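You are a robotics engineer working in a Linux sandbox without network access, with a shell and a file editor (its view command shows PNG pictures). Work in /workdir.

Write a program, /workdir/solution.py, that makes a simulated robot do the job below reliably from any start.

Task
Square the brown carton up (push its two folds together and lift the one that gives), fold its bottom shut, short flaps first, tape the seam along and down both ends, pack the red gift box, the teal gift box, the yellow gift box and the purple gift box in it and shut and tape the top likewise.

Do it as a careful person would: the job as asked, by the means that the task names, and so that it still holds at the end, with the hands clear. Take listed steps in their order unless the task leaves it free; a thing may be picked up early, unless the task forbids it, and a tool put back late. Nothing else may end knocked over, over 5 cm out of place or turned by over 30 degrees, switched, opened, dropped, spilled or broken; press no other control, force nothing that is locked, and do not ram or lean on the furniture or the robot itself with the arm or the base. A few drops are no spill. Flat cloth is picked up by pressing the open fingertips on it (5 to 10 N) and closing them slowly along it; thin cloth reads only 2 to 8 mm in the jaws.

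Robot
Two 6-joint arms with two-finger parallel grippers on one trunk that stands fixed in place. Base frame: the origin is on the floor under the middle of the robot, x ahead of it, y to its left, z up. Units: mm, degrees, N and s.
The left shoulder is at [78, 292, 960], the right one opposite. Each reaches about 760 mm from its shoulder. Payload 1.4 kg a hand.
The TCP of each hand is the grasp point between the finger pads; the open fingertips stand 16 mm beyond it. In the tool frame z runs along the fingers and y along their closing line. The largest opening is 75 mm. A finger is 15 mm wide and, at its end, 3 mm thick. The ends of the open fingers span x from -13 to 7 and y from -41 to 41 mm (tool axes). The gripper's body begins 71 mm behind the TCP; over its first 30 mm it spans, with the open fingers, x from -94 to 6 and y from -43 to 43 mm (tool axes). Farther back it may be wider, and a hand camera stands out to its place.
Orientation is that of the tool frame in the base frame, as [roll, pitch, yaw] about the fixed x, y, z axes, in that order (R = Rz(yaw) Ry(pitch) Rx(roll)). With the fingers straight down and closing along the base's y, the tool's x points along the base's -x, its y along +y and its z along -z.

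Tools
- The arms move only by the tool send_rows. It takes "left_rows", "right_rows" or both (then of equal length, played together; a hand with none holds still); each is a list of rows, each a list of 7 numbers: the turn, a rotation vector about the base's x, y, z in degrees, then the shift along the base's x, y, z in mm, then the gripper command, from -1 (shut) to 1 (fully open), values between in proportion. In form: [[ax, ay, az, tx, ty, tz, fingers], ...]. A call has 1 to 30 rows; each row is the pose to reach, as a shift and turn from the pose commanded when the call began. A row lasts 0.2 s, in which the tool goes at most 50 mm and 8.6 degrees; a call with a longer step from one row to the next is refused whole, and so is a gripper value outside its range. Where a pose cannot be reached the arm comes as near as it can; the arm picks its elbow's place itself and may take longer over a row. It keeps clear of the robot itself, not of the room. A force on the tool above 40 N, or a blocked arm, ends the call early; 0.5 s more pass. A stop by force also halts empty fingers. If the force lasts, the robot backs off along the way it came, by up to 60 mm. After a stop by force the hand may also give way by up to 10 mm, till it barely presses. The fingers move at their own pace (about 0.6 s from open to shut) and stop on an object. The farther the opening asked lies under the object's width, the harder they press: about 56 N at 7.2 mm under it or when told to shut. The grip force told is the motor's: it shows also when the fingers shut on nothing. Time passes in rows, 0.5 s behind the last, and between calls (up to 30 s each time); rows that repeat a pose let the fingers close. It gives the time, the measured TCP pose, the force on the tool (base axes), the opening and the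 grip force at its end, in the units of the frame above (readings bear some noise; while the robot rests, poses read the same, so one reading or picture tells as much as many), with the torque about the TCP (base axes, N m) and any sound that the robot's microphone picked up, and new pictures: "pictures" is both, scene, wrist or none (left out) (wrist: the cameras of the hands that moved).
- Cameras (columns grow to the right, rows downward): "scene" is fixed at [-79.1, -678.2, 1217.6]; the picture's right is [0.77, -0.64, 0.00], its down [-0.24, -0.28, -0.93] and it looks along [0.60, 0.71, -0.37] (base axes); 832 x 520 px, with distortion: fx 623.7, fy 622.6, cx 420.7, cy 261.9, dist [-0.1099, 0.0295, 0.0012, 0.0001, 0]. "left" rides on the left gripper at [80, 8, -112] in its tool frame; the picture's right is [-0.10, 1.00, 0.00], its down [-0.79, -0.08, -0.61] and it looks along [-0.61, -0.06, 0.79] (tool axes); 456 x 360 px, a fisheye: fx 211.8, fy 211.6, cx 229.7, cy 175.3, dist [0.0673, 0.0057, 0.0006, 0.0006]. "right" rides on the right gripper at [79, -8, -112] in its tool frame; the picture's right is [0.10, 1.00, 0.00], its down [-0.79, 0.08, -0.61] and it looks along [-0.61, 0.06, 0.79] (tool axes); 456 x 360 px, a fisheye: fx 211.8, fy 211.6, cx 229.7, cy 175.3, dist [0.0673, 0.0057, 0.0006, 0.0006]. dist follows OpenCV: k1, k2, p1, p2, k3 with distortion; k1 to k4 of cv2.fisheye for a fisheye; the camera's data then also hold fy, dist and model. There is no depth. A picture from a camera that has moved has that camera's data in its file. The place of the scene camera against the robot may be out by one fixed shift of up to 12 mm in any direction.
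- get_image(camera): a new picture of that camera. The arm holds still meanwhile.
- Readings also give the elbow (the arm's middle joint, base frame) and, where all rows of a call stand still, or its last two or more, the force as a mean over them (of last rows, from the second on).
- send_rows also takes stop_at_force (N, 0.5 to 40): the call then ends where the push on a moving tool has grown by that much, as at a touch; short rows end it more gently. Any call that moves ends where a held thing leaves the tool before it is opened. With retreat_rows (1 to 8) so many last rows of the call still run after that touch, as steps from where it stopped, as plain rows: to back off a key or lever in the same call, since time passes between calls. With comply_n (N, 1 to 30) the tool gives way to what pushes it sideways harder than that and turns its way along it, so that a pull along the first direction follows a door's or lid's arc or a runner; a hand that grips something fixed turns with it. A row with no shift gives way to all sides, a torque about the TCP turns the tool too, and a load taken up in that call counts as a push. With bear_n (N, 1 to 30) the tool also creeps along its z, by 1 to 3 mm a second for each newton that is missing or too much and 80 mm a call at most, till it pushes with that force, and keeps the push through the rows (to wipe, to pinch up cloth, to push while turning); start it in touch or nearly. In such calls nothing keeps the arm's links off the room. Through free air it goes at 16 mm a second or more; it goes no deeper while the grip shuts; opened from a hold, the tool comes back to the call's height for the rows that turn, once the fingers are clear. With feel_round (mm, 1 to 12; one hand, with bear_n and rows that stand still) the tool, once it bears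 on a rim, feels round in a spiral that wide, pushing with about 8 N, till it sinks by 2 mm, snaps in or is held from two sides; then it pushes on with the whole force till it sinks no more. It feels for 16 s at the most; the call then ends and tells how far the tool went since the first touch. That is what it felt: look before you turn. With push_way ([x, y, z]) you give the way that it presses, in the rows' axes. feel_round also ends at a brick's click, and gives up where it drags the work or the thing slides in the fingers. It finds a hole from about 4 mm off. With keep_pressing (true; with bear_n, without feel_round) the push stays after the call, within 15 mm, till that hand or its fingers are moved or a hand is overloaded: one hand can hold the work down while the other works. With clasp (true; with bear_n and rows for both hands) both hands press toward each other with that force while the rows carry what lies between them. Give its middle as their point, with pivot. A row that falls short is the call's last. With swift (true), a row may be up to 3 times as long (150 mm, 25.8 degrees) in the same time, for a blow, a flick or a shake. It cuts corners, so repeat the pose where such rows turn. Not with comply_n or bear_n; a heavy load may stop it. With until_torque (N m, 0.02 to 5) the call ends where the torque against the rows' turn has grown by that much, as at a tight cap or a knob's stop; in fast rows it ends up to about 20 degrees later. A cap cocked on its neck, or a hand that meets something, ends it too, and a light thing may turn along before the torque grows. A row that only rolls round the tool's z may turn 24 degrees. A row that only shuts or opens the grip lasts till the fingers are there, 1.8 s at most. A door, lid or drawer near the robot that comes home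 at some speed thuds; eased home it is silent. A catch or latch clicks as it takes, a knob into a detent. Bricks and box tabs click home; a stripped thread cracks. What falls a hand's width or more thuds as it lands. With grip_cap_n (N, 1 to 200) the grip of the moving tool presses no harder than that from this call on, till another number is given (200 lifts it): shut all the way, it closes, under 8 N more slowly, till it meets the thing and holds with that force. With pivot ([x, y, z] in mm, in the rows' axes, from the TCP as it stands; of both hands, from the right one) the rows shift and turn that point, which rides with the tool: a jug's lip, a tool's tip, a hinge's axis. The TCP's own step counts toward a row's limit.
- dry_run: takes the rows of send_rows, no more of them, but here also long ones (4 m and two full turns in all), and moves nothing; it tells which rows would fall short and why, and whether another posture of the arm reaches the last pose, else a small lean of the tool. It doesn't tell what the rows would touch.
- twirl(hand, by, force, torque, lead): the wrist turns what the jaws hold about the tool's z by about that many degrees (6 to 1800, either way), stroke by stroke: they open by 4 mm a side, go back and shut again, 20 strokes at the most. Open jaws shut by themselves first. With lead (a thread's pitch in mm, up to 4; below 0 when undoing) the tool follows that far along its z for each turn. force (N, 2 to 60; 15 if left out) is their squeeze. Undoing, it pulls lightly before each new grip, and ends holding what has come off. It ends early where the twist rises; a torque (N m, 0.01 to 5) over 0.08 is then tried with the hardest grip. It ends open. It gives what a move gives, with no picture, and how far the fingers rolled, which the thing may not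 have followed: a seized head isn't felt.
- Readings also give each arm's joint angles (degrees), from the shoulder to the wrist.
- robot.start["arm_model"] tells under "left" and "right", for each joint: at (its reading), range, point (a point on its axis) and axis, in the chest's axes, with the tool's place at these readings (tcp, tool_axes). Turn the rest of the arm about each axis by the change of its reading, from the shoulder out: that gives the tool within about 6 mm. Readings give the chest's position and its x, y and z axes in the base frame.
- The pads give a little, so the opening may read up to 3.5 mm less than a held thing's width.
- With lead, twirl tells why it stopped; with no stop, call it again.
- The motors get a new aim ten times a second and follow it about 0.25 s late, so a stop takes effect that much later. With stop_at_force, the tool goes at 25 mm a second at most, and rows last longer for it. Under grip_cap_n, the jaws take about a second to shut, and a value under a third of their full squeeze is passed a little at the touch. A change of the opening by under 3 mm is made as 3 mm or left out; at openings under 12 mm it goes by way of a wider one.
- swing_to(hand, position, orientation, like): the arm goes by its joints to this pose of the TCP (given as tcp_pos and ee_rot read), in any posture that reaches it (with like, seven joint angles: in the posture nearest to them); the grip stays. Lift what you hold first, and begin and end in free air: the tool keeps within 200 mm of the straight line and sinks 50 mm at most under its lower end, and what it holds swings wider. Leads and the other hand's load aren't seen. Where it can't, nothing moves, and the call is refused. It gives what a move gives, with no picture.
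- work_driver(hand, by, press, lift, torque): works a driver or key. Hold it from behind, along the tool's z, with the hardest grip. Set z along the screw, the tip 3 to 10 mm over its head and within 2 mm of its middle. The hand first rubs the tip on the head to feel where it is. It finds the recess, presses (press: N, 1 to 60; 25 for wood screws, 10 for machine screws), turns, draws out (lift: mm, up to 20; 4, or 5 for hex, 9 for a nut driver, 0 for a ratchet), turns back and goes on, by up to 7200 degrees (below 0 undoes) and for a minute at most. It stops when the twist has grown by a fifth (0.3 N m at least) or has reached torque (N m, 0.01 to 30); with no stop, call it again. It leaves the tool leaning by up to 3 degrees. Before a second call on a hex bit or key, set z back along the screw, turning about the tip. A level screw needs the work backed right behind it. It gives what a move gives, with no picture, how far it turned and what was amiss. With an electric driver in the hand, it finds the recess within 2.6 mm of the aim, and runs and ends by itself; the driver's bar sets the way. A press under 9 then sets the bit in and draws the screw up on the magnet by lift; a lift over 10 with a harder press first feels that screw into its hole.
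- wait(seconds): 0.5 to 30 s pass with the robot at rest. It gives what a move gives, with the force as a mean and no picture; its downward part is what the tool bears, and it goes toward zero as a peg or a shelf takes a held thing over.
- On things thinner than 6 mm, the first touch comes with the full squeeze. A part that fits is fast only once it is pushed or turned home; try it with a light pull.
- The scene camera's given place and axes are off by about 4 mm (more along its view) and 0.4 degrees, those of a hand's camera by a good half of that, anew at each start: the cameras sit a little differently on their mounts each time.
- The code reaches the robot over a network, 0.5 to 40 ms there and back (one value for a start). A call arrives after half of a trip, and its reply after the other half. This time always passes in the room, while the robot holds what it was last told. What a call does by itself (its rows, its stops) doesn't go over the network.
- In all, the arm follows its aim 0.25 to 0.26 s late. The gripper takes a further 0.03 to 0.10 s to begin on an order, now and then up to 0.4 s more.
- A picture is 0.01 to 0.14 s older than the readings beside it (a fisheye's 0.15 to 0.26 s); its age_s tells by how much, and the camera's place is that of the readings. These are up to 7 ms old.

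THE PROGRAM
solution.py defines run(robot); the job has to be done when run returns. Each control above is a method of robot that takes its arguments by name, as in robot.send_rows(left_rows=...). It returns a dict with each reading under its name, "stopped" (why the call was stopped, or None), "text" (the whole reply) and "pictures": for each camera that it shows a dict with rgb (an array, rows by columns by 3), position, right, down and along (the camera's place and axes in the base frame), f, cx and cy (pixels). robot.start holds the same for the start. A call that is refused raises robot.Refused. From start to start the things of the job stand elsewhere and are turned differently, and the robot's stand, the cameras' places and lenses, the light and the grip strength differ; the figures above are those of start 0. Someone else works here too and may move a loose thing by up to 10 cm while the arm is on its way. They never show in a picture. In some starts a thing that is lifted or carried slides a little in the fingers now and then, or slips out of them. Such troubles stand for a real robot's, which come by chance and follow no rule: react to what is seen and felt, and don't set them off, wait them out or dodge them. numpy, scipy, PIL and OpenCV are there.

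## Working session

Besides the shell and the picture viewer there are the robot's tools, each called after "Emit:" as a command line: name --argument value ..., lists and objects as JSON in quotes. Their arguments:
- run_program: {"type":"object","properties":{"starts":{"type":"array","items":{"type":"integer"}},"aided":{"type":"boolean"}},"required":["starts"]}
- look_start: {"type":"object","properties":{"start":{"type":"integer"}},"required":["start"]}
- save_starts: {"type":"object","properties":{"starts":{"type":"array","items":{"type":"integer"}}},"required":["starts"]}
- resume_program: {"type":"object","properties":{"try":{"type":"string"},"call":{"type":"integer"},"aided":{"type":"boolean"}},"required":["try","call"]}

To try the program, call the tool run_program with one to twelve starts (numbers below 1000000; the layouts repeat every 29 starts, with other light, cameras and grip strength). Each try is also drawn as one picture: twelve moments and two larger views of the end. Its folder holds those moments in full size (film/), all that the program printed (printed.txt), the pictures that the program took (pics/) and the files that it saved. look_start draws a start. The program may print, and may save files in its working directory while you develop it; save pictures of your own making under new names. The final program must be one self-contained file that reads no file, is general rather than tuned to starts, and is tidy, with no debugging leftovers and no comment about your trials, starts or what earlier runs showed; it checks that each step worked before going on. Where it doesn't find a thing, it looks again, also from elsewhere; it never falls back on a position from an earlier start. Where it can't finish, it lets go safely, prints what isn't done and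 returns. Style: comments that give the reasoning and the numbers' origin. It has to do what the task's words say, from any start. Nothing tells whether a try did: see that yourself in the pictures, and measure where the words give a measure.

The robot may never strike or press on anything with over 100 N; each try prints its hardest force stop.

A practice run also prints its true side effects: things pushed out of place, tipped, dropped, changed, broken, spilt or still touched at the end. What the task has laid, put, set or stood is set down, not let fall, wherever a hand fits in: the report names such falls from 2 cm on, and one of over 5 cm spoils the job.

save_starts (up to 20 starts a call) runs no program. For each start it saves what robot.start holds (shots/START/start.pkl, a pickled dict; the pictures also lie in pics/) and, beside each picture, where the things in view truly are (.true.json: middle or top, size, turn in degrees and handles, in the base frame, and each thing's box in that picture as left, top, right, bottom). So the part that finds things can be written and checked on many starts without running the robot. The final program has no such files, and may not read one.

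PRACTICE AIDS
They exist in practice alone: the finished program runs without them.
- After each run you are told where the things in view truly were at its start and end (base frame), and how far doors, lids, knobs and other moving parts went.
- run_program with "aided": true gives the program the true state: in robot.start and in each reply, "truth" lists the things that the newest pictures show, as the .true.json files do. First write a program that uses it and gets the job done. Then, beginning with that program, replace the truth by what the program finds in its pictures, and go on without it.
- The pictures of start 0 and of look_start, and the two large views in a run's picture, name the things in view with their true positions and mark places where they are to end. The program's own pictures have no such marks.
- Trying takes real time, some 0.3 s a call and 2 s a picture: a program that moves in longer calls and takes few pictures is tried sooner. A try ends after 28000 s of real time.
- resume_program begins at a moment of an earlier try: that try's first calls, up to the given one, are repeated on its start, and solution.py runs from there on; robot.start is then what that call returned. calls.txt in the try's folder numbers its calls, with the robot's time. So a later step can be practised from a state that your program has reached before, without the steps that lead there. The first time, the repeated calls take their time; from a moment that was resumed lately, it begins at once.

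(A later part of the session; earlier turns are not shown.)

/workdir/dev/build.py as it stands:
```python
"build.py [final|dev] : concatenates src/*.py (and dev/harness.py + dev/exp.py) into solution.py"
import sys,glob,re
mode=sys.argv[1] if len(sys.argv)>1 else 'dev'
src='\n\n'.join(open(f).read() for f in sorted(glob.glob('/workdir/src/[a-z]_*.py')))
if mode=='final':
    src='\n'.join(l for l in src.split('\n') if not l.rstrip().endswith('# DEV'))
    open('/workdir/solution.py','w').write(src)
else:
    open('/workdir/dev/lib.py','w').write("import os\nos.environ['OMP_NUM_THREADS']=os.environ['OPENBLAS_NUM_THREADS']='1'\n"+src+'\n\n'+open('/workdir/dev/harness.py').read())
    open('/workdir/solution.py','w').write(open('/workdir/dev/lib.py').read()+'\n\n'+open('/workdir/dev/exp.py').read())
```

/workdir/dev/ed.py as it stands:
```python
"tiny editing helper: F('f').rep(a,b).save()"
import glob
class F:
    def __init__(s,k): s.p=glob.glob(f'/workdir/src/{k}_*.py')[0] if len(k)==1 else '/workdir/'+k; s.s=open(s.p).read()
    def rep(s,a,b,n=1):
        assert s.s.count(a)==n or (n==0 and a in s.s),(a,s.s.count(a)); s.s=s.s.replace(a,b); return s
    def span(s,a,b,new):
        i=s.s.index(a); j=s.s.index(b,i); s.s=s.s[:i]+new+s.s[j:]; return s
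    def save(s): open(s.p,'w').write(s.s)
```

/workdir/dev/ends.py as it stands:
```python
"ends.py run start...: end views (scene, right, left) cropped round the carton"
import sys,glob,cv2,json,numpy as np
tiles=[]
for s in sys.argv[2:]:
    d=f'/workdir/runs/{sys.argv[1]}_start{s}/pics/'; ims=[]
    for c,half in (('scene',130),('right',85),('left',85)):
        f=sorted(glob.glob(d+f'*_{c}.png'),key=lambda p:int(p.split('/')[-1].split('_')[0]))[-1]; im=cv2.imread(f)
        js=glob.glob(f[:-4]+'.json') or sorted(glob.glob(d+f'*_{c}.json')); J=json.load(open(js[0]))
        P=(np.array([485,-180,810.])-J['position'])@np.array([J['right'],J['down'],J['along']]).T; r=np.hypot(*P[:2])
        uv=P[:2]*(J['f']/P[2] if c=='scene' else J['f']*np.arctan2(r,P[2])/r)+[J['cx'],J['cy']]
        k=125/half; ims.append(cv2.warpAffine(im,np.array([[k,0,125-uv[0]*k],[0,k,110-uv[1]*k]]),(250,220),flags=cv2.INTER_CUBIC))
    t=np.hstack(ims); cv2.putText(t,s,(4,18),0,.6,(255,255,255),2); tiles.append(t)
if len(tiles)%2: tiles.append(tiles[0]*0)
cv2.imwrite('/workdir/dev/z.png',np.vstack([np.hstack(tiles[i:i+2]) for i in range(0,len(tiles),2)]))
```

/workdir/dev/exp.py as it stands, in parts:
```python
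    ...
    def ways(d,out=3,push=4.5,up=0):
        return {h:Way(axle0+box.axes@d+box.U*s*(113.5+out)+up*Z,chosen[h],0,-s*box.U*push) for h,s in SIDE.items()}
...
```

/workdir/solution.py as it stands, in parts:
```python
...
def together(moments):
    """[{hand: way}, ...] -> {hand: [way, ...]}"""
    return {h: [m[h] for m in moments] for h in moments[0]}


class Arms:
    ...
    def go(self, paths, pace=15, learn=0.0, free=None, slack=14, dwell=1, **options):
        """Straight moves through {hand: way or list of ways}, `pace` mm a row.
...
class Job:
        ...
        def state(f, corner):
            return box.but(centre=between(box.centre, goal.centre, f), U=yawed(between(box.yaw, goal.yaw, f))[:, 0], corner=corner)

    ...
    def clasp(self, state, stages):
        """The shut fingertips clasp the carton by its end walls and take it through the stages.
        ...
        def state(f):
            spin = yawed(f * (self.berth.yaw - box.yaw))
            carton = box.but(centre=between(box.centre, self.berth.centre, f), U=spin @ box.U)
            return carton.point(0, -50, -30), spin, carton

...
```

```bash
cd /workdir/dev; cat > e_tmp.py <<'EOF'
from ed import F
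(F('f').rep('''    def clasp(self, state, stages):
        """The shut fingertips clasp the carton by its end walls and take it through the stages.

        state(t) gives the point between the fingertips, the hands' turn, and the carton."""
        arms, first, last = self.arms, stages[0], stages[-1]
''','''    def clasp(self, state, *legs):
        """The shut fingertips clasp the carton by its end walls and take it through the stages of each leg without a pause.

        state(t) gives the point between the fingertips, the hands' turn, and the carton."""
        arms, stages = self.arms, sorted(set().union(*legs))
        first, last = stages[0], stages[-1]
''').rep('''        for a, b in zip(stages, stages[1:]):
            arms.go(together([ways(t) for t in np.linspace(a, b, 6)[1:]]), pace=9)
''','''        for leg in legs:
            arms.go(together([ways(t) for a, b in zip(leg, leg[1:]) for t in np.linspace(a, b, 6)[1:]]), pace=9)
''').rep('''        self.clasp(state, (0, 28, turned, 90))
''','''        # At first the left hand draws back while it presses: a call that ends there may count as blocked.
        self.clasp(state, (0, 28, turned), (turned, 90))
''').save())
EOF
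python3 e_tmp.py; cd ..; cp dev/exp_drop.py dev/exp.py; python3 dev/build.py; (cd dev; python3 all.py 12,23); python3 dev/build.py final; diff solution.py dev/final_v2.py; python3 -m py_compile solution.py; awk 'length>140' solution.py | wc -l; cp -r src dev/src_v12; cp solution.py dev/final_v3.py
```

```text
12 [928s cpu90] long:ol1-8
23 [927s cpu87] long:ol1-2 long2:ol1-5
2260,2261c2260,2261
<     def clasp(self, state, *legs):
<         """The shut fingertips clasp the carton by its end walls and take it through the stages of each leg without a pause.
---
>     def clasp(self, state, stages):
>         """The shut fingertips clasp the carton by its end walls and take it through the stages.
2264,2265c2264
<         arms, stages = self.arms, sorted(set().union(*legs))
<         first, last = stages[0], stages[-1]
---
>         arms, first, last = self.arms, stages[0], stages[-1]
2284,2285c2283,2284
<         for leg in legs:
<             arms.go(together([ways(t) for a, b in zip(leg, leg[1:]) for t in np.linspace(a, b, 6)[1:]]), pace=9)
---
>         for a, b in zip(stages, stages[1:]):
>             arms.go(together([ways(t) for t in np.linspace(a, b, 6)[1:]]), pace=9)
2322,2323c2321
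<         # At first the left hand draws back while it presses: a call that ends there may count as blocked.
<         self.clasp(state, (0, 28, turned), (turned, 90))
---
>         self.clasp(state, (0, 28, turned, 90))
0
```

Emit:
run_program --starts '[334,335,336,337,338,339,342,343,346,360]'

```text
start 334: the program ran to its end; ended at 1170 s after 553 calls; force stops 0; side effects: none; picture: runs/114_start334/film.png
truly, at the start (base frame, mm): brown carton middle [494.0, -191.0, 742.0], turned -90.0 degrees; red gift box middle [477.0, 124.0, 786.0], turned -87.0 degrees; brown carton inside top [449.0, -191.0, 818.0], turned -90.0 degrees; teal gift box middle [478.0, 24.0, 786.0], turned -94.0 degrees; yellow gift box middle [577.0, 125.0, 786.0], turned -92.0 degrees; purple gift box middle [578.0, 25.0, 786.0], turned -85.0 degrees; brown carton front bottom flap middle [405.0, -192.0, 742.0], turned to 0.0 degrees (shut 90.0, open 0.0); brown carton left bottom flap middle [409.0, -156.0, 748.0], turned to 0.0 degrees (shut 90.0, open 0.0); brown carton back bottom flap middle [405.0, -341.0, 751.0], turned to 0.0 degrees (shut 90.0, open 0.0); brown carton left wall middle [494.0, -156.0, 748.0], turned to 2.0 degrees (shut 90.0, open 0.0); brown carton back wall middle [494.0, -341.0, 751.0], turned to 178.0 degrees (shut 90.0, open 0.0); brown carton left top flap middle [578.0, -156.0, 748.0], turned to 0.0 degrees (shut 90.0, open 0.0); brown carton front top flap middle [583.0, -191.0, 742.0], turned to 0.0 degrees (shut 90.0, open 0.0); gift board middle [527.0, 74.0, 744.0], turned -90.0 degrees; brown carton back top flap middle [583.0, -341.0, 751.0], turned to 0.0 degrees (shut 90.0, open 0.0)
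truly, at the end (base frame, mm): brown carton middle [550.0, -164.0, 792.0], turned -55.0 degrees; brown carton left top flap middle [446.0, -149.0, 839.0], turned to 90.0 degrees (shut 90.0, open 0.0); brown carton left wall middle [423.0, -118.0, 792.0], turned to 88.8 degrees (shut 90.0, open 0.0); brown carton back top flap middle [457.0, -233.0, 843.0], turned to 90.2 degrees (shut 90.0, open 0.0); brown carton back wall middle [426.0, -255.0, 792.0], turned to 91.2 degrees (shut 90.0, open 0.0); brown carton front top flap middle [519.0, -186.0, 843.0], turned to 90.3 degrees (shut 90.0, open 0.0); brown carton right top flap middle [530.0, -270.0, 839.0], turned to 90.0 degrees (shut 90.0, open 0.0); gift board middle [527.0, 74.0, 744.0], turned -90.0 degrees; brown carton right wall middle [552.0, -301.0, 792.0], turned to 88.8 degrees (shut 90.0, open 0.0)
truly, parts that move: brown carton front bottom flap turns from 90 (shut) to 0 (open) degrees: 0 at the start, -0.5 to 90.4 on the way, 90 at the end; brown carton left bottom flap turns from 90 (shut) to 0 (open) degrees: 0 at the start, 0 to 155.1 on the way, 89.7 at the end; brown carton back bottom flap turns from 90 (shut) to 0 (open) degrees: 0 at the start, -16.5 to 90.4 on the way, 90 at the end; brown carton left wall turns from 90 (shut) to 0 (open) degrees: 2 at the start, 2 to 135 on the way, 88.8 at the end; brown carton back wall turns from 90 (shut) to 0 (open) degrees: 178 at the start, 45 to 178 on the way, 91.2 at the end; brown carton left top flap turns from 90 (shut) to 0 (open) degrees: 0 at the start, 0 to 102 on the way, 90 at the end; brown carton front top flap turns from 90 (shut) to 0 (open) degrees: 0 at the start, -10 to 90.3 on the way, 90.3 at the end; brown carton back top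 flap turns from 90 (shut) to 0 (open) degrees: 0 at the start, -0.4 to 90.3 on the way, 90.2 at the end
open the flat carton
open the flat carton
stand it on its end
square it up
fold the bottom's short flaps
fold the bottom's far flap
fold the bottom's near flap
tape the bottom
tape the bottom
tip the carton over
stand it on its bottom
pack the red gift box
pack the red gift box
pack the teal gift box
pack the teal gift box
pack the yellow gift box
pack the yellow gift box
pack the purple gift box
pack the purple gift box
fold the top's short flaps
fold the top's near flap
tape the top
put the tape gun back
Done.

start 335: the program ran to its end; ended at 1219 s after 590 calls; force stops 0; side effects: none; picture: runs/114_start335/film.png
truly, at the start (base frame, mm): brown carton middle [435.0, -85.0, 742.0], turned -77.0 degrees; red gift box middle [450.0, 111.0, 786.0], turned -1.0 degrees; brown carton inside top [392.0, -95.0, 818.0], turned -77.0 degrees; teal gift box middle [550.0, 105.0, 786.0], turned -8.0 degrees; yellow gift box middle [457.0, 211.0, 786.0], turned -6.0 degrees; purple gift box middle [556.0, 205.0, 786.0], turned 1.0 degrees; brown carton left bottom flap middle [345.0, -70.0, 748.0], turned to 0.0 degrees (shut 90.0, open 0.0); brown carton front bottom flap middle [349.0, -105.0, 742.0], turned to 0.0 degrees (shut 90.0, open 0.0); brown carton left wall middle [427.0, -51.0, 748.0], turned to 2.0 degrees (shut 90.0, open 0.0); brown carton back bottom flap middle [384.0, -251.0, 751.0], turned to 0.0 degrees (shut 90.0, open 0.0); brown carton back wall middle [470.0, -231.0, 751.0], turned to 178.0 degrees (shut 90.0, open 0.0); brown carton right bottom flap middle [396.0, -284.0, 744.0], turned to -0.0 degrees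 (shut 90.0, open 0.0); brown carton left top flap middle [510.0, -31.0, 748.0], turned to 0.0 degrees (shut 90.0, open 0.0); brown carton front top flap middle [522.0, -64.0, 742.0], turned to 0.0 degrees (shut 90.0, open 0.0); brown carton right wall middle [478.0, -265.0, 744.0], turned to 2.0 degrees (shut 90.0, open 0.0); gift board middle [503.0, 158.0, 744.0], turned -4.0 degrees
truly, at the end (base frame, mm): brown carton left top flap middle [440.0, -96.0, 839.0], turned to 90.0 degrees (shut 90.0, open 0.0); brown carton back top flap middle [451.0, -179.0, 843.0], turned to 90.2 degrees (shut 90.0, open 0.0); brown carton left wall middle [417.0, -65.0, 792.0], turned to 89.4 degrees (shut 90.0, open 0.0); brown carton back wall middle [421.0, -202.0, 792.0], turned to 90.6 degrees (shut 90.0, open 0.0); brown carton front top flap middle [513.0, -133.0, 843.0], turned to 90.3 degrees (shut 90.0, open 0.0); brown carton right top flap middle [525.0, -216.0, 839.0], turned to 90.0 degrees (shut 90.0, open 0.0); brown carton back bottom flap middle [451.0, -179.0, 742.0], turned to 90.0 degrees (shut 90.0, open 0.0); gift board middle [503.0, 158.0, 744.0], turned -4.0 degrees; brown carton right wall middle [548.0, -247.0, 792.0], turned to 89.4 degrees (shut 90.0, open 0.0)
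truly, parts that move: brown carton left bottom flap turns from 90 (shut) to 0 (open) degrees: 0 at the start, -1.1 to 155.2 on the way, 89.7 at the end; brown carton front bottom flap turns from 90 (shut) to 0 (open) degrees: 0 at the start, -1 to 90.4 on the way, 90.2 at the end; brown carton left wall turns from 90 (shut) to 0 (open) degrees: 2 at the start, 2 to 135 on the way, 89.4 at the end; brown carton back bottom flap turns from 90 (shut) to 0 (open) degrees: 0 at the start, -14.9 to 90.4 on the way, 90 at the end; brown carton back wall turns from 90 (shut) to 0 (open) degrees: 178 at the start, 45 to 178 on the way, 90.6 at the end; brown carton right bottom flap turns from 90 (shut) to 0 (open) degrees: -0 at the start, -5.8 to 147.5 on the way, 89.7 at the end; brown carton left top flap turns from 90 (shut) to 0 (open) degrees: 0 at the start, -0.3 to 102.4 on the way, 90 at the end; brown carton front top flap turns from 90 (shut) to 0 (open) degrees: 0 at the start, -10.6 to 90.3 on the way, 90.3 at the end
open the flat carton
open the flat carton
Trouble: something is in the right hand's way
open the flat carton
stand it on its end
square it up
fold the bottom's short flaps
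fold the bottom's far flap
fold the bottom's near flap
tape the bottom
tape the bottom
tip the carton over
stand it on its bottom
pack the red gift box
pack the red gift box
pack the teal gift box
pack the teal gift box
pack the yellow gift box
pack the yellow gift box
pack the purple gift box
pack the purple gift box
fold the top's short flaps
fold the top's near flap
tape the top
put the tape gun back
Done.

start 336: the program ran to its end; ended at 1175 s after 567 calls; force stops 0; side effects: none; picture: runs/114_start336/film.png
truly, at the start (base frame, mm): red gift box middle [464.0, 45.0, 786.0], turned -1.0 degrees; brown carton inside top [452.0, -141.0, 818.0], turned -91.0 degrees; teal gift box middle [564.0, 37.0, 786.0], turned -8.0 degrees; yellow gift box middle [472.0, 145.0, 786.0], turned -6.0 degrees; purple gift box middle [572.0, 137.0, 786.0], turned 1.0 degrees; brown carton left bottom flap middle [412.0, -105.0, 748.0], turned to 0.0 degrees (shut 90.0, open 0.0); brown carton front bottom flap middle [408.0, -140.0, 742.0], turned to 0.0 degrees (shut 90.0, open 0.0); brown carton back bottom flap middle [406.0, -290.0, 751.0], turned to 0.0 degrees (shut 90.0, open 0.0); gift board middle [518.0, 91.0, 744.0], turned -4.0 degrees; brown carton left wall middle [497.0, -107.0, 748.0], turned to 2.0 degrees (shut 90.0, open 0.0); brown carton back wall middle [494.0, -292.0, 751.0], turned to 178.0 degrees (shut 90.0, open 0.0); brown carton left top flap middle [582.0, -108.0, 748.0], turned to 0.0 degrees (shut 90.0, open 0.0); brown carton front top flap middle [585.0, -143.0, 742.0], turned to 0.0 degrees (shut 90.0, open 0.0); brown carton back top flap middle [583.0, -293.0, 751.0], turned to 0.0 degrees (shut 90.0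, open 0.0)
truly, at the end (base frame, mm): brown carton middle [544.0, -142.0, 792.0], turned -54.0 degrees; brown carton left top flap middle [439.0, -127.0, 839.0], turned to 90.0 degrees (shut 90.0, open 0.0); brown carton left wall middle [416.0, -96.0, 792.0], turned to 89.6 degrees (shut 90.0, open 0.0); brown carton back top flap middle [450.0, -210.0, 843.0], turned to 90.2 degrees (shut 90.0, open 0.0); brown carton back wall middle [419.0, -232.0, 792.0], turned to 90.4 degrees (shut 90.0, open 0.0); brown carton front top flap middle [513.0, -164.0, 843.0], turned to 90.3 degrees (shut 90.0, open 0.0); brown carton right top flap middle [524.0, -247.0, 838.0], turned to 91.6 degrees (shut 90.0, open 0.0); gift board middle [518.0, 91.0, 744.0], turned -4.0 degrees; brown carton right wall middle [547.0, -278.0, 792.0], turned to 89.6 degrees (shut 90.0, open 0.0)
truly, parts that move: brown carton left bottom flap turns from 90 (shut) to 0 (open) degrees: 0 at the start, 0 to 150.9 on the way, 89.7 at the end; brown carton front bottom flap turns from 90 (shut) to 0 (open) degrees: 0 at the start, -1 to 90.4 on the way, 90 at the end; brown carton back bottom flap turns from 90 (shut) to 0 (open) degrees: 0 at the start, -11 to 90.4 on the way, 90 at the end; brown carton left wall turns from 90 (shut) to 0 (open) degrees: 2 at the start, 2 to 135 on the way, 89.6 at the end; brown carton back wall turns from 90 (shut) to 0 (open) degrees: 178 at the start, 45 to 178 on the way, 90.4 at the end; brown carton left top flap turns from 90 (shut) to 0 (open) degrees: 0 at the start, 0 to 102.4 on the way, 90 at the end; brown carton front top flap turns from 90 (shut) to 0 (open) degrees: 0 at the start, -15 to 90.3 on the way, 90.3 at the end; brown carton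 back top flap turns from 90 (shut) to 0 (open) degrees: 0 at the start, 0 to 90.3 on the way, 90.2 at the end
open the flat carton
open the flat carton
stand it on its end
square it up
fold the bottom's short flaps
fold the bottom's far flap
fold the bottom's near flap
tape the bottom
tape the bottom
tip the carton over
stand it on its bottom
pack the red gift box
pack the red gift box
pack the teal gift box
pack the teal gift box
pack the yellow gift box
pack the yellow gift box
pack the purple gift box
pack the purple gift box
fold the top's short flaps
fold the top's near flap
tape the top
put the tape gun back
Done.

start 337: the program ran to its end; ended at 1504 s after 736 calls; force stops 0; side effects: none; picture: runs/114_start337/film.png
truly, at the start (base frame, mm): red gift box middle [557.0, 249.0, 786.0], turned -100.0 degrees; brown carton inside top [468.0, -95.0, 818.0], turned -83.0 degrees; teal gift box middle [534.0, 152.0, 786.0], turned -107.0 degrees; yellow gift box middle [654.0, 226.0, 786.0], turned -105.0 degrees; purple gift box middle [631.0, 128.0, 786.0], turned -98.0 degrees; brown carton left bottom flap middle [424.0, -65.0, 748.0], turned to 0.0 degrees (shut 90.0, open 0.0); brown carton front bottom flap middle [424.0, -100.0, 742.0], turned to 0.0 degrees (shut 90.0, open 0.0); brown carton back bottom flap middle [441.0, -249.0, 751.0], turned to 0.0 degrees (shut 90.0, open 0.0); brown carton left wall middle [508.0, -55.0, 748.0], turned to 2.0 degrees (shut 90.0, open 0.0); brown carton right bottom flap middle [449.0, -283.0, 744.0], turned to -0.0 degrees (shut 90.0, open 0.0); brown carton back wall middle [529.0, -239.0, 751.0], turned to 178.0 degrees (shut 90.0, open 0.0); gift board middle [594.0,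 189.0, 744.0], turned -103.0 degrees; brown carton left top flap middle [593.0, -45.0, 748.0], turned to 0.0 degrees (shut 90.0, open 0.0); brown carton right wall middle [533.0, -274.0, 744.0], turned to 2.0 degrees (shut 90.0, open 0.0)
truly, at the end (base frame, mm): brown carton left top flap middle [448.0, -83.0, 839.0], turned to 90.0 degrees (shut 90.0, open 0.0); brown carton back top flap middle [458.0, -168.0, 843.0], turned to 90.2 degrees (shut 90.0, open 0.0); brown carton left wall middle [425.0, -52.0, 792.0], turned to 88.4 degrees (shut 90.0, open 0.0); brown carton back wall middle [427.0, -189.0, 792.0], turned to 91.6 degrees (shut 90.0, open 0.0); brown carton front top flap middle [519.0, -121.0, 843.0], turned to 90.3 degrees (shut 90.0, open 0.0); brown carton right top flap middle [530.0, -205.0, 839.0], turned to 90.0 degrees (shut 90.0, open 0.0); brown carton back bottom flap middle [458.0, -168.0, 742.0], turned to 90.0 degrees (shut 90.0, open 0.0); brown carton right wall middle [552.0, -236.0, 792.0], turned to 88.4 degrees (shut 90.0, open 0.0); gift board middle [594.0, 189.0, 744.0], turned -103.0 degrees
truly, parts that move: brown carton left bottom flap turns from 90 (shut) to 0 (open) degrees: 0 at the start, 0 to 150.2 on the way, 89.7 at the end; brown carton front bottom flap turns from 90 (shut) to 0 (open) degrees: 0 at the start, -0.6 to 90.3 on the way, 90.2 at the end; brown carton back bottom flap turns from 90 (shut) to 0 (open) degrees: 0 at the start, -11.9 to 90.3 on the way, 90 at the end; brown carton left wall turns from 90 (shut) to 0 (open) degrees: 2 at the start, 2 to 134.7 on the way, 88.4 at the end; brown carton right bottom flap turns from 90 (shut) to 0 (open) degrees: -0 at the start, -1.2 to 147 on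 the way, 89.7 at the end; brown carton back wall turns from 90 (shut) to 0 (open) degrees: 178 at the start, 45.3 to 178 on the way, 91.6 at the end; brown carton left top flap turns from 90 (shut) to 0 (open) degrees: 0 at the start, 0 to 102.5 on the way, 90 at the end; brown carton right wall turns from 90 (shut) to 0 (open) degrees: 2 at the start, 2 to 134.7 on the way, 88.4 at the end
open the flat carton
open the flat carton
stand it on its end
square it up
fold the bottom's short flaps
fold the bottom's far flap
fold the bottom's near flap
tape the bottom
tape the bottom
tip the carton over
stand it on its bottom
pack the red gift box
pack the red gift box
pack the teal gift box
pack the teal gift box
pack the yellow gift box
pack the yellow gift box
pack the purple gift box
pack the purple gift box
Trouble: not where it was: purple
pack the purple gift box
fold the top's short flaps
fold the top's near flap
tape the top
Trouble: a move was cut short: right hand out of reach, approached as far as the arm can
move it back to its place
tape the top
put the tape gun back
Done.

start 338: the program ran to its end; ended at 1214 s after 578 calls; force stops 0; side effects: none; picture: runs/114_start338/film.png
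truly, at the start (base frame, mm): brown carton middle [444.0, -88.0, 742.0], turned -79.0 degrees; red gift box middle [548.0, 157.0, 786.0], turned 105.0 degrees; brown carton inside top [400.0, -96.0, 818.0], turned -79.0 degrees; teal gift box middle [527.0, 255.0, 786.0], turned 98.0 degrees; yellow gift box middle [451.0, 136.0, 786.0], turned 100.0 degrees; purple gift box middle [430.0, 234.0, 786.0], turned 107.0 degrees; brown carton left bottom flap middle [354.0, -69.0, 748.0], turned to 0.0 degrees (shut 90.0, open 0.0); brown carton front bottom flap middle [357.0, -105.0, 742.0], turned to 0.0 degrees (shut 90.0, open 0.0); gift board middle [489.0, 195.0, 744.0], turned 102.0 degrees; brown carton left wall middle [438.0, -53.0, 748.0], turned to 2.0 degrees (shut 90.0, open 0.0); brown carton back bottom flap middle [385.0, -252.0, 751.0], turned to 0.0 degrees (shut 90.0, open 0.0); brown carton right bottom flap middle [396.0, -286.0, 744.0], turned to -0.0 degrees (shut 90.0, open 0.0); brown carton back wall middle [473.0, -235.0, 751.0], turned to 178.0 degrees (shut 90.0, open 0.0); brown carton left top flap middle [521.0, -37.0, 748.0], turned to 0.0 degrees (shut 90.0, open 0.0); brown carton front top flap middle [531.0, -71.0, 742.0], turned to 0.0 degrees (shut 90.0, open 0.0); brown carton right wall middle [479.0, -270.0, 744.0], turned to 2.0 degrees (shut 90.0, open 0.0)
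truly, at the end (base frame, mm): brown carton left top flap middle [452.0, -94.0, 839.0], turned to 90.0 degrees (shut 90.0, open 0.0); brown carton back top flap middle [462.0, -180.0, 843.0], turned to 90.2 degrees (shut 90.0, open 0.0); brown carton left wall middle [430.0, -64.0, 792.0], turned to 87.9 degrees (shut 90.0, open 0.0); brown carton back wall middle [430.0, -201.0, 792.0], turned to 92.1 degrees (shut 90.0, open 0.0); brown carton front top flap middle [523.0, -132.0, 843.0], turned to 90.3 degrees (shut 90.0, open 0.0); brown carton back bottom flap middle [462.0, -180.0, 742.0], turned to 90.0 degrees (shut 90.0, open 0.0); brown carton right top flap middle [533.0, -218.0, 837.0], turned to 92.5 degrees (shut 90.0, open 0.0); gift board middle [489.0, 195.0, 744.0], turned 102.0 degrees; brown carton right wall middle [555.0, -249.0, 792.0], turned to 87.9 degrees (shut 90.0, open 0.0)
truly, parts that move: brown carton left bottom flap turns from 90 (shut) to 0 (open) degrees: 0 at the start, 0 to 150.1 on the way, 89.7 at the end; brown carton front bottom flap turns from 90 (shut) to 0 (open) degrees: 0 at the start, -1.3 to 90.3 on the way, 90 at the end; brown carton left wall turns from 90 (shut) to 0 (open) degrees: 2 at the start, 2 to 135 on the way, 87.9 at the end; brown carton back bottom flap turns from 90 (shut) to 0 (open) degrees: 0 at the start, -16.2 to 90.3 on the way, 90 at the end; brown carton right bottom flap turns from 90 (shut) to 0 (open) degrees: -0 at the start, -2.2 to 148.8 on the way, 89.7 at the end; brown carton back wall turns from 90 (shut) to 0 (open) degrees: 178 at the start, 45 to 178 on the way, 92.1 at the end; brown carton left top flap turns from 90 (shut) to 0 (open) degrees: 0 at the start, 0 to 102.2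 on the way, 90 at the end; brown carton front top flap turns from 90 (shut) to 0 (open) degrees: 0 at the start, -11.9 to 90.3 on the way, 90.3 at the end
open the flat carton
open the flat carton
stand it on its end
square it up
fold the bottom's short flaps
fold the bottom's far flap
fold the bottom's near flap
tape the bottom
tape the bottom
tip the carton over
stand it on its bottom
pack the red gift box
pack the red gift box
pack the teal gift box
pack the teal gift box
pack the yellow gift box
pack the yellow gift box
pack the purple gift box
pack the purple gift box
fold the top's short flaps
fold the top's near flap
tape the top
put the tape gun back
Done.

start 339: the program ran to its end; ended at 1162 s after 549 calls; force stops 0; side effects: none; picture: runs/114_start339/film.png
truly, at the start (base frame, mm): brown carton middle [402.0, -152.0, 742.0], turned -84.0 degrees; red gift box middle [485.0, 70.0, 786.0], turned 89.0 degrees; brown carton inside top [358.0, -156.0, 818.0], turned -84.0 degrees; teal gift box middle [492.0, 170.0, 786.0], turned 82.0 degrees; yellow gift box middle [385.0, 77.0, 786.0], turned 84.0 degrees; purple gift box middle [393.0, 177.0, 786.0], turned 91.0 degrees; brown carton left bottom flap middle [314.0, -126.0, 748.0], turned to 0.0 degrees (shut 90.0, open 0.0); gift board middle [439.0, 123.0, 744.0], turned 86.0 degrees; brown carton front bottom flap middle [314.0, -161.0, 742.0], turned to 0.0 degrees (shut 90.0, open 0.0); brown carton left wall middle [399.0, -117.0, 748.0], turned to 2.0 degrees (shut 90.0, open 0.0); brown carton back bottom flap middle [331.0, -310.0, 751.0], turned to 0.0 degrees (shut 90.0, open 0.0); brown carton left top flap middle [483.0, -107.0, 748.0], turned to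 0.0 degrees (shut 90.0, open 0.0); brown carton front top flap middle [491.0, -142.0, 742.0], turned to 0.0 degrees (shut 90.0, open 0.0); brown carton back wall middle [419.0, -301.0, 751.0], turned to 178.0 degrees (shut 90.0, open 0.0); brown carton right bottom flap middle [338.0, -345.0, 744.0], turned to -0.0 degrees (shut 90.0, open 0.0); brown carton right wall middle [423.0, -336.0, 744.0], turned to 2.0 degrees (shut 90.0, open 0.0)
truly, at the end (base frame, mm): brown carton left top flap middle [438.0, -104.0, 839.0], turned to 90.0 degrees (shut 90.0, open 0.0); brown carton back top flap middle [447.0, -187.0, 843.0], turned to 90.2 degrees (shut 90.0, open 0.0); brown carton left wall middle [417.0, -72.0, 792.0], turned to 89.5 degrees (shut 90.0, open 0.0); brown carton back wall middle [415.0, -208.0, 792.0], turned to 90.5 degrees (shut 90.0, open 0.0); brown carton front top flap middle [511.0, -144.0, 843.0], turned to 90.3 degrees (shut 90.0, open 0.0); brown carton right top flap middle [519.0, -227.0, 838.0], turned to 91.6 degrees (shut 90.0, open 0.0); brown carton back bottom flap middle [447.0, -187.0, 742.0], turned to 90.0 degrees (shut 90.0, open 0.0); gift board middle [439.0, 123.0, 744.0], turned 86.0 degrees; brown carton right wall middle [540.0, -259.0, 792.0], turned to 89.5 degrees (shut 90.0, open 0.0)
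truly, parts that move: brown carton left bottom flap turns from 90 (shut) to 0 (open) degrees: 0 at the start, 0 to 153.8 on the way, 89.8 at the end; brown carton front bottom flap turns from 90 (shut) to 0 (open) degrees: 0 at the start, -0.9 to 90.5 on the way, 90.3 at the end; brown carton left wall turns from 90 (shut) to 0 (open) degrees: 2 at the start, 2 to 135 on the way, 89.5 at the end; brown carton back bottom flap turns from 90 (shut) to 0 (open) degrees: 0 at the start, -11.8 to 90.5 on the way, 90 at the end; brown carton left top flap turns from 90 (shut) to 0 (open) degrees: 0 at the start, 0 to 101.8 on the way, 90 at the end; brown carton front top flap turns from 90 (shut) to 0 (open) degrees: 0 at the start, -11.2 to 90.3 on the way, 90.3 at the end; brown carton back wall turns from 90 (shut) to 0 (open) degrees: 178 at the start, 45 to 178 on the way, 90.5 at the end; brown carton right bottom flap turns from 90 (shut) to 0 (open) degrees: -0 at the start, -0.9 to 152.5 on the way, 89.7 at the end
open the flat carton
open the flat carton
stand it on its end
square it up
fold the bottom's short flaps
fold the bottom's far flap
fold the bottom's near flap
tape the bottom
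tape the bottom
tip the carton over
stand it on its bottom
pack the red gift box
pack the red gift box
pack the teal gift box
pack the teal gift box
pack the yellow gift box
pack the purple gift box
pack the purple gift box
fold the top's short flaps
fold the top's near flap
tape the top
put the tape gun back
Done.

start 342: the program ran to its end; ended at 1172 s after 556 calls; force stops 0; side effects: none; picture: runs/114_start342/film.png
truly, at the start (base frame, mm): brown carton middle [480.0, -175.0, 742.0], turned -78.0 degrees; red gift box middle [505.0, 147.0, 786.0], turned 175.0 degrees; brown carton inside top [437.0, -185.0, 818.0], turned -78.0 degrees; teal gift box middle [406.0, 161.0, 786.0], turned 168.0 degrees; yellow gift box middle [491.0, 48.0, 786.0], turned 170.0 degrees; purple gift box middle [392.0, 62.0, 786.0], turned 177.0 degrees; brown carton left bottom flap middle [390.0, -159.0, 748.0], turned to 0.0 degrees (shut 90.0, open 0.0); brown carton front bottom flap middle [394.0, -194.0, 742.0], turned to 0.0 degrees (shut 90.0, open 0.0); gift board middle [448.0, 104.0, 744.0], turned 172.0 degrees; brown carton left wall middle [473.0, -141.0, 748.0], turned to 2.0 degrees (shut 90.0, open 0.0); brown carton back bottom flap middle [426.0, -341.0, 751.0], turned to 0.0 degrees (shut 90.0, open 0.0); brown carton left top flap middle [556.0, -122.0, 748.0], turned to 0.0 degrees (shut 90.0, open 0.0); brown carton front top flap middle [567.0, -156.0, 742.0], turned to 0.0 degrees (shut 90.0, open 0.0); brown carton back wall middle [513.0, -321.0, 751.0], turned to 178.0 degrees (shut 90.0, open 0.0); brown carton right bottom flap middle [437.0, -374.0, 744.0], turned to -0.0 degrees (shut 90.0, open 0.0); brown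 carton right wall middle [520.0, -356.0, 744.0], turned to 2.0 degrees (shut 90.0, open 0.0)
truly, at the end (base frame, mm): brown carton middle [535.0, -136.0, 792.0], turned -57.0 degrees; brown carton left top flap middle [431.0, -117.0, 839.0], turned to 90.0 degrees (shut 90.0, open 0.0); brown carton back top flap middle [439.0, -201.0, 843.0], turned to 90.2 degrees (shut 90.0, open 0.0); brown carton left wall middle [410.0, -85.0, 792.0], turned to 89.0 degrees (shut 90.0, open 0.0); brown carton back wall middle [407.0, -221.0, 792.0], turned to 91.0 degrees (shut 90.0, open 0.0); brown carton front top flap middle [503.0, -157.0, 843.0], turned to 90.3 degrees (shut 90.0, open 0.0); brown carton right top flap middle [510.0, -241.0, 839.0], turned to 90.0 degrees (shut 90.0, open 0.0); gift board middle [448.0, 104.0, 744.0], turned 172.0 degrees; brown carton right wall middle [531.0, -273.0, 792.0], turned to 89.0 degrees (shut 90.0, open 0.0)
truly, parts that move: brown carton left bottom flap turns from 90 (shut) to 0 (open) degrees: 0 at the start, 0 to 151 on the way, 89.7 at the end; brown carton front bottom flap turns from 90 (shut) to 0 (open) degrees: 0 at the start, -0.5 to 90.4 on the way, 90.3 at the end; brown carton left wall turns from 90 (shut) to 0 (open) degrees: 2 at the start, 2 to 135 on the way, 89 at the end; brown carton back bottom flap turns from 90 (shut) to 0 (open) degrees: 0 at the start, -11.6 to 90.4 on the way, 90 at the end; brown carton left top flap turns from 90 (shut) to 0 (open) degrees: 0 at the start, 0 to 102.1 on the way, 90 at the end; brown carton front top flap turns from 90 (shut) to 0 (open) degrees: 0 at the start, -12.4 to 90.3 on the way, 90.3 at the end; brown carton back wall turns from 90 (shut) to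 0 (open) degrees: 178 at the start, 45 to 178 on the way, 91 at the end; brown carton right bottom flap turns from 90 (shut) to 0 (open) degrees: -0 at the start, -0.5 to 150 on the way, 89.7 at the end
open the flat carton
open the flat carton
stand it on its end
square it up
fold the bottom's short flaps
fold the bottom's far flap
fold the bottom's near flap
tape the bottom
tape the bottom
tip the carton over
stand it on its bottom
pack the red gift box
pack the red gift box
pack the teal gift box
pack the teal gift box
pack the yellow gift box
pack the yellow gift box
pack the purple gift box
fold the top's short flaps
fold the top's near flap
tape the top
put the tape gun back
Done.

start 343: the program ran to its end; ended at 1193 s after 569 calls; force stops 0; side effects: none; picture: runs/114_start343/film.png
truly, at the start (base frame, mm): red gift box middle [455.0, 30.0, 786.0], turned 19.0 degrees; brown carton inside top [419.0, -168.0, 818.0], turned -86.0 degrees; teal gift box middle [551.0, 57.0, 786.0], turned 12.0 degrees; yellow gift box middle [427.0, 126.0, 786.0], turned 14.0 degrees; purple gift box middle [523.0, 154.0, 786.0], turned 21.0 degrees; brown carton left bottom flap middle [377.0, -135.0, 748.0], turned to 0.0 degrees (shut 90.0, open 0.0); brown carton front bottom flap middle [375.0, -171.0, 742.0], turned to 0.0 degrees (shut 90.0, open 0.0); brown carton left wall middle [461.0, -130.0, 748.0], turned to 2.0 degrees (shut 90.0, open 0.0); brown carton back bottom flap middle [385.0, -320.0, 751.0], turned to 0.0 degrees (shut 90.0, open 0.0); brown carton right bottom flap middle [391.0, -355.0, 744.0], turned to -0.0 degrees (shut 90.0, open 0.0); brown carton back wall middle [473.0, -314.0, 751.0], turned to 178.0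 degrees (shut 90.0, open 0.0); gift board middle [489.0, 92.0, 744.0], turned 16.0 degrees; brown carton left top flap middle [546.0, -124.0, 748.0], turned to 0.0 degrees (shut 90.0, open 0.0); brown carton front top flap middle [552.0, -159.0, 742.0], turned to 0.0 degrees (shut 90.0, open 0.0); brown carton right wall middle [475.0, -350.0, 744.0], turned to 2.0 degrees (shut 90.0, open 0.0); brown carton back top flap middle [562.0, -309.0, 751.0], turned to 0.0 degrees (shut 90.0, open 0.0)
truly, at the end (base frame, mm): brown carton middle [555.0, -151.0, 792.0], turned -56.0 degrees; brown carton left top flap middle [451.0, -132.0, 839.0], turned to 90.0 degrees (shut 90.0, open 0.0); brown carton left wall middle [429.0, -101.0, 792.0], turned to 89.2 degrees (shut 90.0, open 0.0); brown carton back top flap middle [460.0, -216.0, 843.0], turned to 90.2 degrees (shut 90.0, open 0.0); brown carton back wall middle [428.0, -237.0, 792.0], turned to 90.8 degrees (shut 90.0, open 0.0); brown carton front top flap middle [523.0, -172.0, 843.0], turned to 90.3 degrees (shut 90.0, open 0.0); brown carton back bottom flap middle [460.0, -216.0, 742.0], turned to 90.0 degrees (shut 90.0, open 0.0); brown carton right top flap middle [532.0, -255.0, 839.0], turned to 90.7 degrees (shut 90.0, open 0.0); gift board middle [489.0, 92.0, 744.0], turned 16.0 degrees; brown carton right wall middle [553.0, -287.0, 792.0], turned to 89.2 degrees (shut 90.0, open 0.0)
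truly, parts that move: brown carton left bottom flap turns from 90 (shut) to 0 (open) degrees: 0 at the start, 0 to 152.2 on the way, 89.7 at the end; brown carton front bottom flap turns from 90 (shut) to 0 (open) degrees: 0 at the start, -0.7 to 90.4 on the way, 90.2 at the end; brown carton left wall turns from 90 (shut) to 0 (open) degrees: 2 at the start, 2 to 135 on the way, 89.2 at the end; brown carton back bottom flap turns from 90 (shut) to 0 (open) degrees: 0 at the start, -12.1 to 90.4 on the way, 90 at the end; brown carton right bottom flap turns from 90 (shut) to 0 (open) degrees: -0 at the start, -1.7 to 148.6 on the way, 89.7 at the end; brown carton back wall turns from 90 (shut) to 0 (open) degrees: 178 at the start, 45 to 178 on the way, 90.8 at the end; brown carton left top flap turns from 90 (shut) to 0 (open) degrees: 0 at the start, 0 to 102.2 on the way, 90 at the end; brown carton front top flap turns from 90 (shut) to 0 (open) degrees: 0 at the start, -12.2 to 90.3 on the way, 90.3 at the end
open the flat carton
open the flat carton
stand it on its end
square it up
fold the bottom's short flaps
fold the bottom's far flap
fold the bottom's near flap
tape the bottom
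tape the bottom
tip the carton over
stand it on its bottom
pack the red gift box
pack the red gift box
pack the teal gift box
pack the teal gift box
pack the yellow gift box
pack the yellow gift box
pack the purple gift box
pack the purple gift box
fold the top's short flaps
fold the top's near flap
tape the top
put the tape gun back
Done.

start 346: the program ran to its end; ended at 1179 s after 570 calls; force stops 0; side effects: none; picture: runs/114_start346/film.png
truly, at the start (base frame, mm): brown carton middle [457.0, -163.0, 742.0], turned -61.0 degrees; red gift box middle [568.0, 168.0, 786.0], turned 172.0 degrees; brown carton inside top [418.0, -185.0, 818.0], turned -61.0 degrees; teal gift box middle [470.0, 188.0, 786.0], turned 165.0 degrees; yellow gift box middle [548.0, 70.0, 786.0], turned 167.0 degrees; purple gift box middle [450.0, 90.0, 786.0], turned 174.0 degrees; brown carton left bottom flap middle [365.0, -174.0, 748.0], turned to 0.0 degrees (shut 90.0, open 0.0); brown carton front bottom flap middle [379.0, -207.0, 742.0], turned to 0.0 degrees (shut 90.0, open 0.0); brown carton left wall middle [439.0, -133.0, 748.0], turned to 2.0 degrees (shut 90.0, open 0.0); brown carton left top flap middle [513.0, -91.0, 748.0], turned to 0.0 degrees (shut 90.0, open 0.0); brown carton front top flap middle [534.0, -120.0, 742.0], turned to 0.0 degrees (shut 90.0, open 0.0); brown carton back bottom flap middle [453.0, -337.0, 751.0], turned to 0.0 degrees (shut 90.0, open 0.0); brown carton back wall middle [530.0, -294.0, 751.0], turned to 178.0 degrees (shut 90.0, open 0.0); gift board middle [509.0, 129.0, 744.0], turned 169.0 degrees; brown carton right bottom flap middle [473.0, -366.0, 744.0], turned to -0.0 degrees (shut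 90.0, open 0.0); brown carton back top flap middle [608.0, -250.0, 751.0], turned to 0.0 degrees (shut 90.0, open 0.0)
truly, at the end (base frame, mm): brown carton left top flap middle [444.0, -94.0, 839.0], turned to 90.0 degrees (shut 90.0, open 0.0); brown carton back top flap middle [456.0, -178.0, 843.0], turned to 90.2 degrees (shut 90.0, open 0.0); brown carton left wall middle [422.0, -63.0, 792.0], turned to 88.7 degrees (shut 90.0, open 0.0); brown carton back wall middle [424.0, -200.0, 792.0], turned to 91.3 degrees (shut 90.0, open 0.0); brown carton front top flap middle [517.0, -131.0, 843.0], turned to 90.3 degrees (shut 90.0, open 0.0); brown carton right top flap middle [528.0, -215.0, 839.0], turned to 90.8 degrees (shut 90.0, open 0.0); brown carton back bottom flap middle [456.0, -178.0, 742.0], turned to 90.0 degrees (shut 90.0, open 0.0); gift board middle [509.0, 129.0, 744.0], turned 169.0 degrees; brown carton right wall middle [551.0, -246.0, 792.0], turned to 88.7 degrees (shut 90.0, open 0.0)
truly, parts that move: brown carton left bottom flap turns from 90 (shut) to 0 (open) degrees: 0 at the start, 0 to 156.6 on the way, 89.7 at the end; brown carton front bottom flap turns from 90 (shut) to 0 (open) degrees: 0 at the start, -3 to 90.4 on the way, 90.2 at the end; brown carton left wall turns from 90 (shut) to 0 (open) degrees: 2 at the start, 2 to 135 on the way, 88.7 at the end; brown carton left top flap turns from 90 (shut) to 0 (open) degrees: 0 at the start, 0 to 102.3 on the way, 90 at the end; brown carton front top flap turns from 90 (shut) to 0 (open) degrees: 0 at the start, -13.2 to 90.3 on the way, 90.3 at the end; brown carton back bottom flap turns from 90 (shut) to 0 (open) degrees: 0 at the start, -11.9 to 90.4 on the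 way, 90 at the end; brown carton back wall turns from 90 (shut) to 0 (open) degrees: 178 at the start, 45 to 178 on the way, 91.3 at the end; brown carton right bottom flap turns from 90 (shut) to 0 (open) degrees: -0 at the start, -0.7 to 148.7 on the way, 89.7 at the end
open the flat carton
open the flat carton
stand it on its end
square it up
fold the bottom's short flaps
fold the bottom's far flap
fold the bottom's near flap
tape the bottom
tape the bottom
tip the carton over
stand it on its bottom
pack the red gift box
pack the red gift box
pack the teal gift box
pack the teal gift box
pack the yellow gift box
pack the yellow gift box
pack the purple gift box
pack the purple gift box
fold the top's short flaps
fold the top's near flap
tape the top
put the tape gun back
Done.

start 360: the program ran to its end; ended at 1168 s after 552 calls; force stops 0; side effects: none; picture: runs/114_start360/film.png
truly, at the start (base frame, mm): brown carton middle [403.0, -191.0, 742.0], turned -79.0 degrees; red gift box middle [380.0, 2.0, 786.0], turned 3.0 degrees; brown carton inside top [359.0, -200.0, 818.0], turned -79.0 degrees; teal gift box middle [480.0, 2.0, 786.0], turned -4.0 degrees; yellow gift box middle [380.0, 102.0, 786.0], turned -2.0 degrees; purple gift box middle [480.0, 102.0, 786.0], turned 5.0 degrees; brown carton left bottom flap middle [313.0, -173.0, 748.0], turned to 0.0 degrees (shut 90.0, open 0.0); brown carton front bottom flap middle [316.0, -208.0, 742.0], turned to 0.0 degrees (shut 90.0, open 0.0); brown carton left wall middle [396.0, -157.0, 748.0], turned to 2.0 degrees (shut 90.0, open 0.0); gift board middle [430.0, 52.0, 744.0], turned 0.0 degrees; brown carton left top flap middle [480.0, -140.0, 748.0], turned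 to 0.0 degrees (shut 90.0, open 0.0); brown carton back bottom flap middle [345.0, -355.0, 751.0], turned to 0.0 degrees (shut 90.0, open 0.0); brown carton front top flap middle [490.0, -174.0, 742.0], turned to 0.0 degrees (shut 90.0, open 0.0); brown carton back wall middle [432.0, -338.0, 751.0], turned to 178.0 degrees (shut 90.0, open 0.0); brown carton right bottom flap middle [356.0, -389.0, 744.0], turned to -0.0 degrees (shut 90.0, open 0.0); brown carton right wall middle [439.0, -373.0, 744.0], turned to 2.0 degrees (shut 90.0, open 0.0)
truly, at the end (base frame, mm): brown carton middle [542.0, -183.0, 792.0], turned -53.0 degrees; brown carton left top flap middle [437.0, -171.0, 839.0], turned to 90.0 degrees (shut 90.0, open 0.0); brown carton left wall middle [413.0, -141.0, 792.0], turned to 89.1 degrees (shut 90.0, open 0.0); brown carton back top flap middle [451.0, -255.0, 843.0], turned to 90.2 degrees (shut 90.0, open 0.0); brown carton back wall middle [420.0, -278.0, 792.0], turned to 90.9 degrees (shut 90.0, open 0.0); brown carton front top flap middle [511.0, -206.0, 843.0], turned to 90.3 degrees (shut 90.0, open 0.0); gift board middle [430.0, 52.0, 744.0], turned 0.0 degrees; brown carton back bottom flap middle [451.0, -255.0, 742.0], turned to 90.0 degrees (shut 90.0, open 0.0); brown carton right top flap middle [525.0, -289.0, 839.0], turned to 90.0 degrees (shut 90.0, open 0.0); brown carton right wall middle [548.0, -320.0, 792.0], turned to 89.1 degrees (shut 90.0, open 0.0)
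truly, parts that move: brown carton left bottom flap turns from 90 (shut) to 0 (open) degrees: 0 at the start, 0 to 156.4 on the way, 89.7 at the end; brown carton front bottom flap turns from 90 (shut) to 0 (open) degrees: 0 at the start, -0.9 to 90.4 on the way, 90 at the end; brown carton left wall turns from 90 (shut) to 0 (open) degrees: 2 at the start, 2 to 135 on the way, 89.1 at the end; brown carton left top flap turns from 90 (shut) to 0 (open) degrees: 0 at the start, -0.5 to 102.5 on the way, 90 at the end; brown carton back bottom flap turns from 90 (shut) to 0 (open) degrees: 0 at the start, -13.7 to 90.4 on the way, 90 at the end; brown carton front top flap turns from 90 (shut) to 0 (open) degrees: 0 at the start, -11.2 to 90.3 on the way, 90.3 at the end; brown carton back wall turns from 90 (shut) to 0 (open) degrees: 178 at the start, 45 to 178 on the way, 90.9 at the end; brown carton right bottom flap turns from 90 (shut) to 0 (open) degrees: -0 at the start, -4.8 to 145.7 on the way, 89.7 at the end
open the flat carton
open the flat carton
stand it on its end
square it up
fold the bottom's short flaps
fold the bottom's far flap
fold the bottom's near flap
tape the bottom
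tape the bottom
tip the carton over
stand it on its bottom
pack the red gift box
pack the teal gift box
pack the teal gift box
pack the yellow gift box
pack the yellow gift box
pack the purple gift box
pack the purple gift box
fold the top's short flaps
fold the top's near flap
tape the top
put the tape gun back
Done.
```

```bash
cd /workdir && cmp solution.py dev/final_v3.py && echo same && python3 dev/ends.py 114 334 335 336 337 338 339 342 343 346 360; ls runs | tail -15; ls runs/114_start337
```

```text
same
109_start316
110_start316
111_start331
112_start302
113_start302
114_start334
114_start335
114_start336
114_start337
114_start338
114_start339
114_start342
114_start343
114_start346
114_start360
calls.txt
film
film.png
pics
printed.txt
solution.py
```

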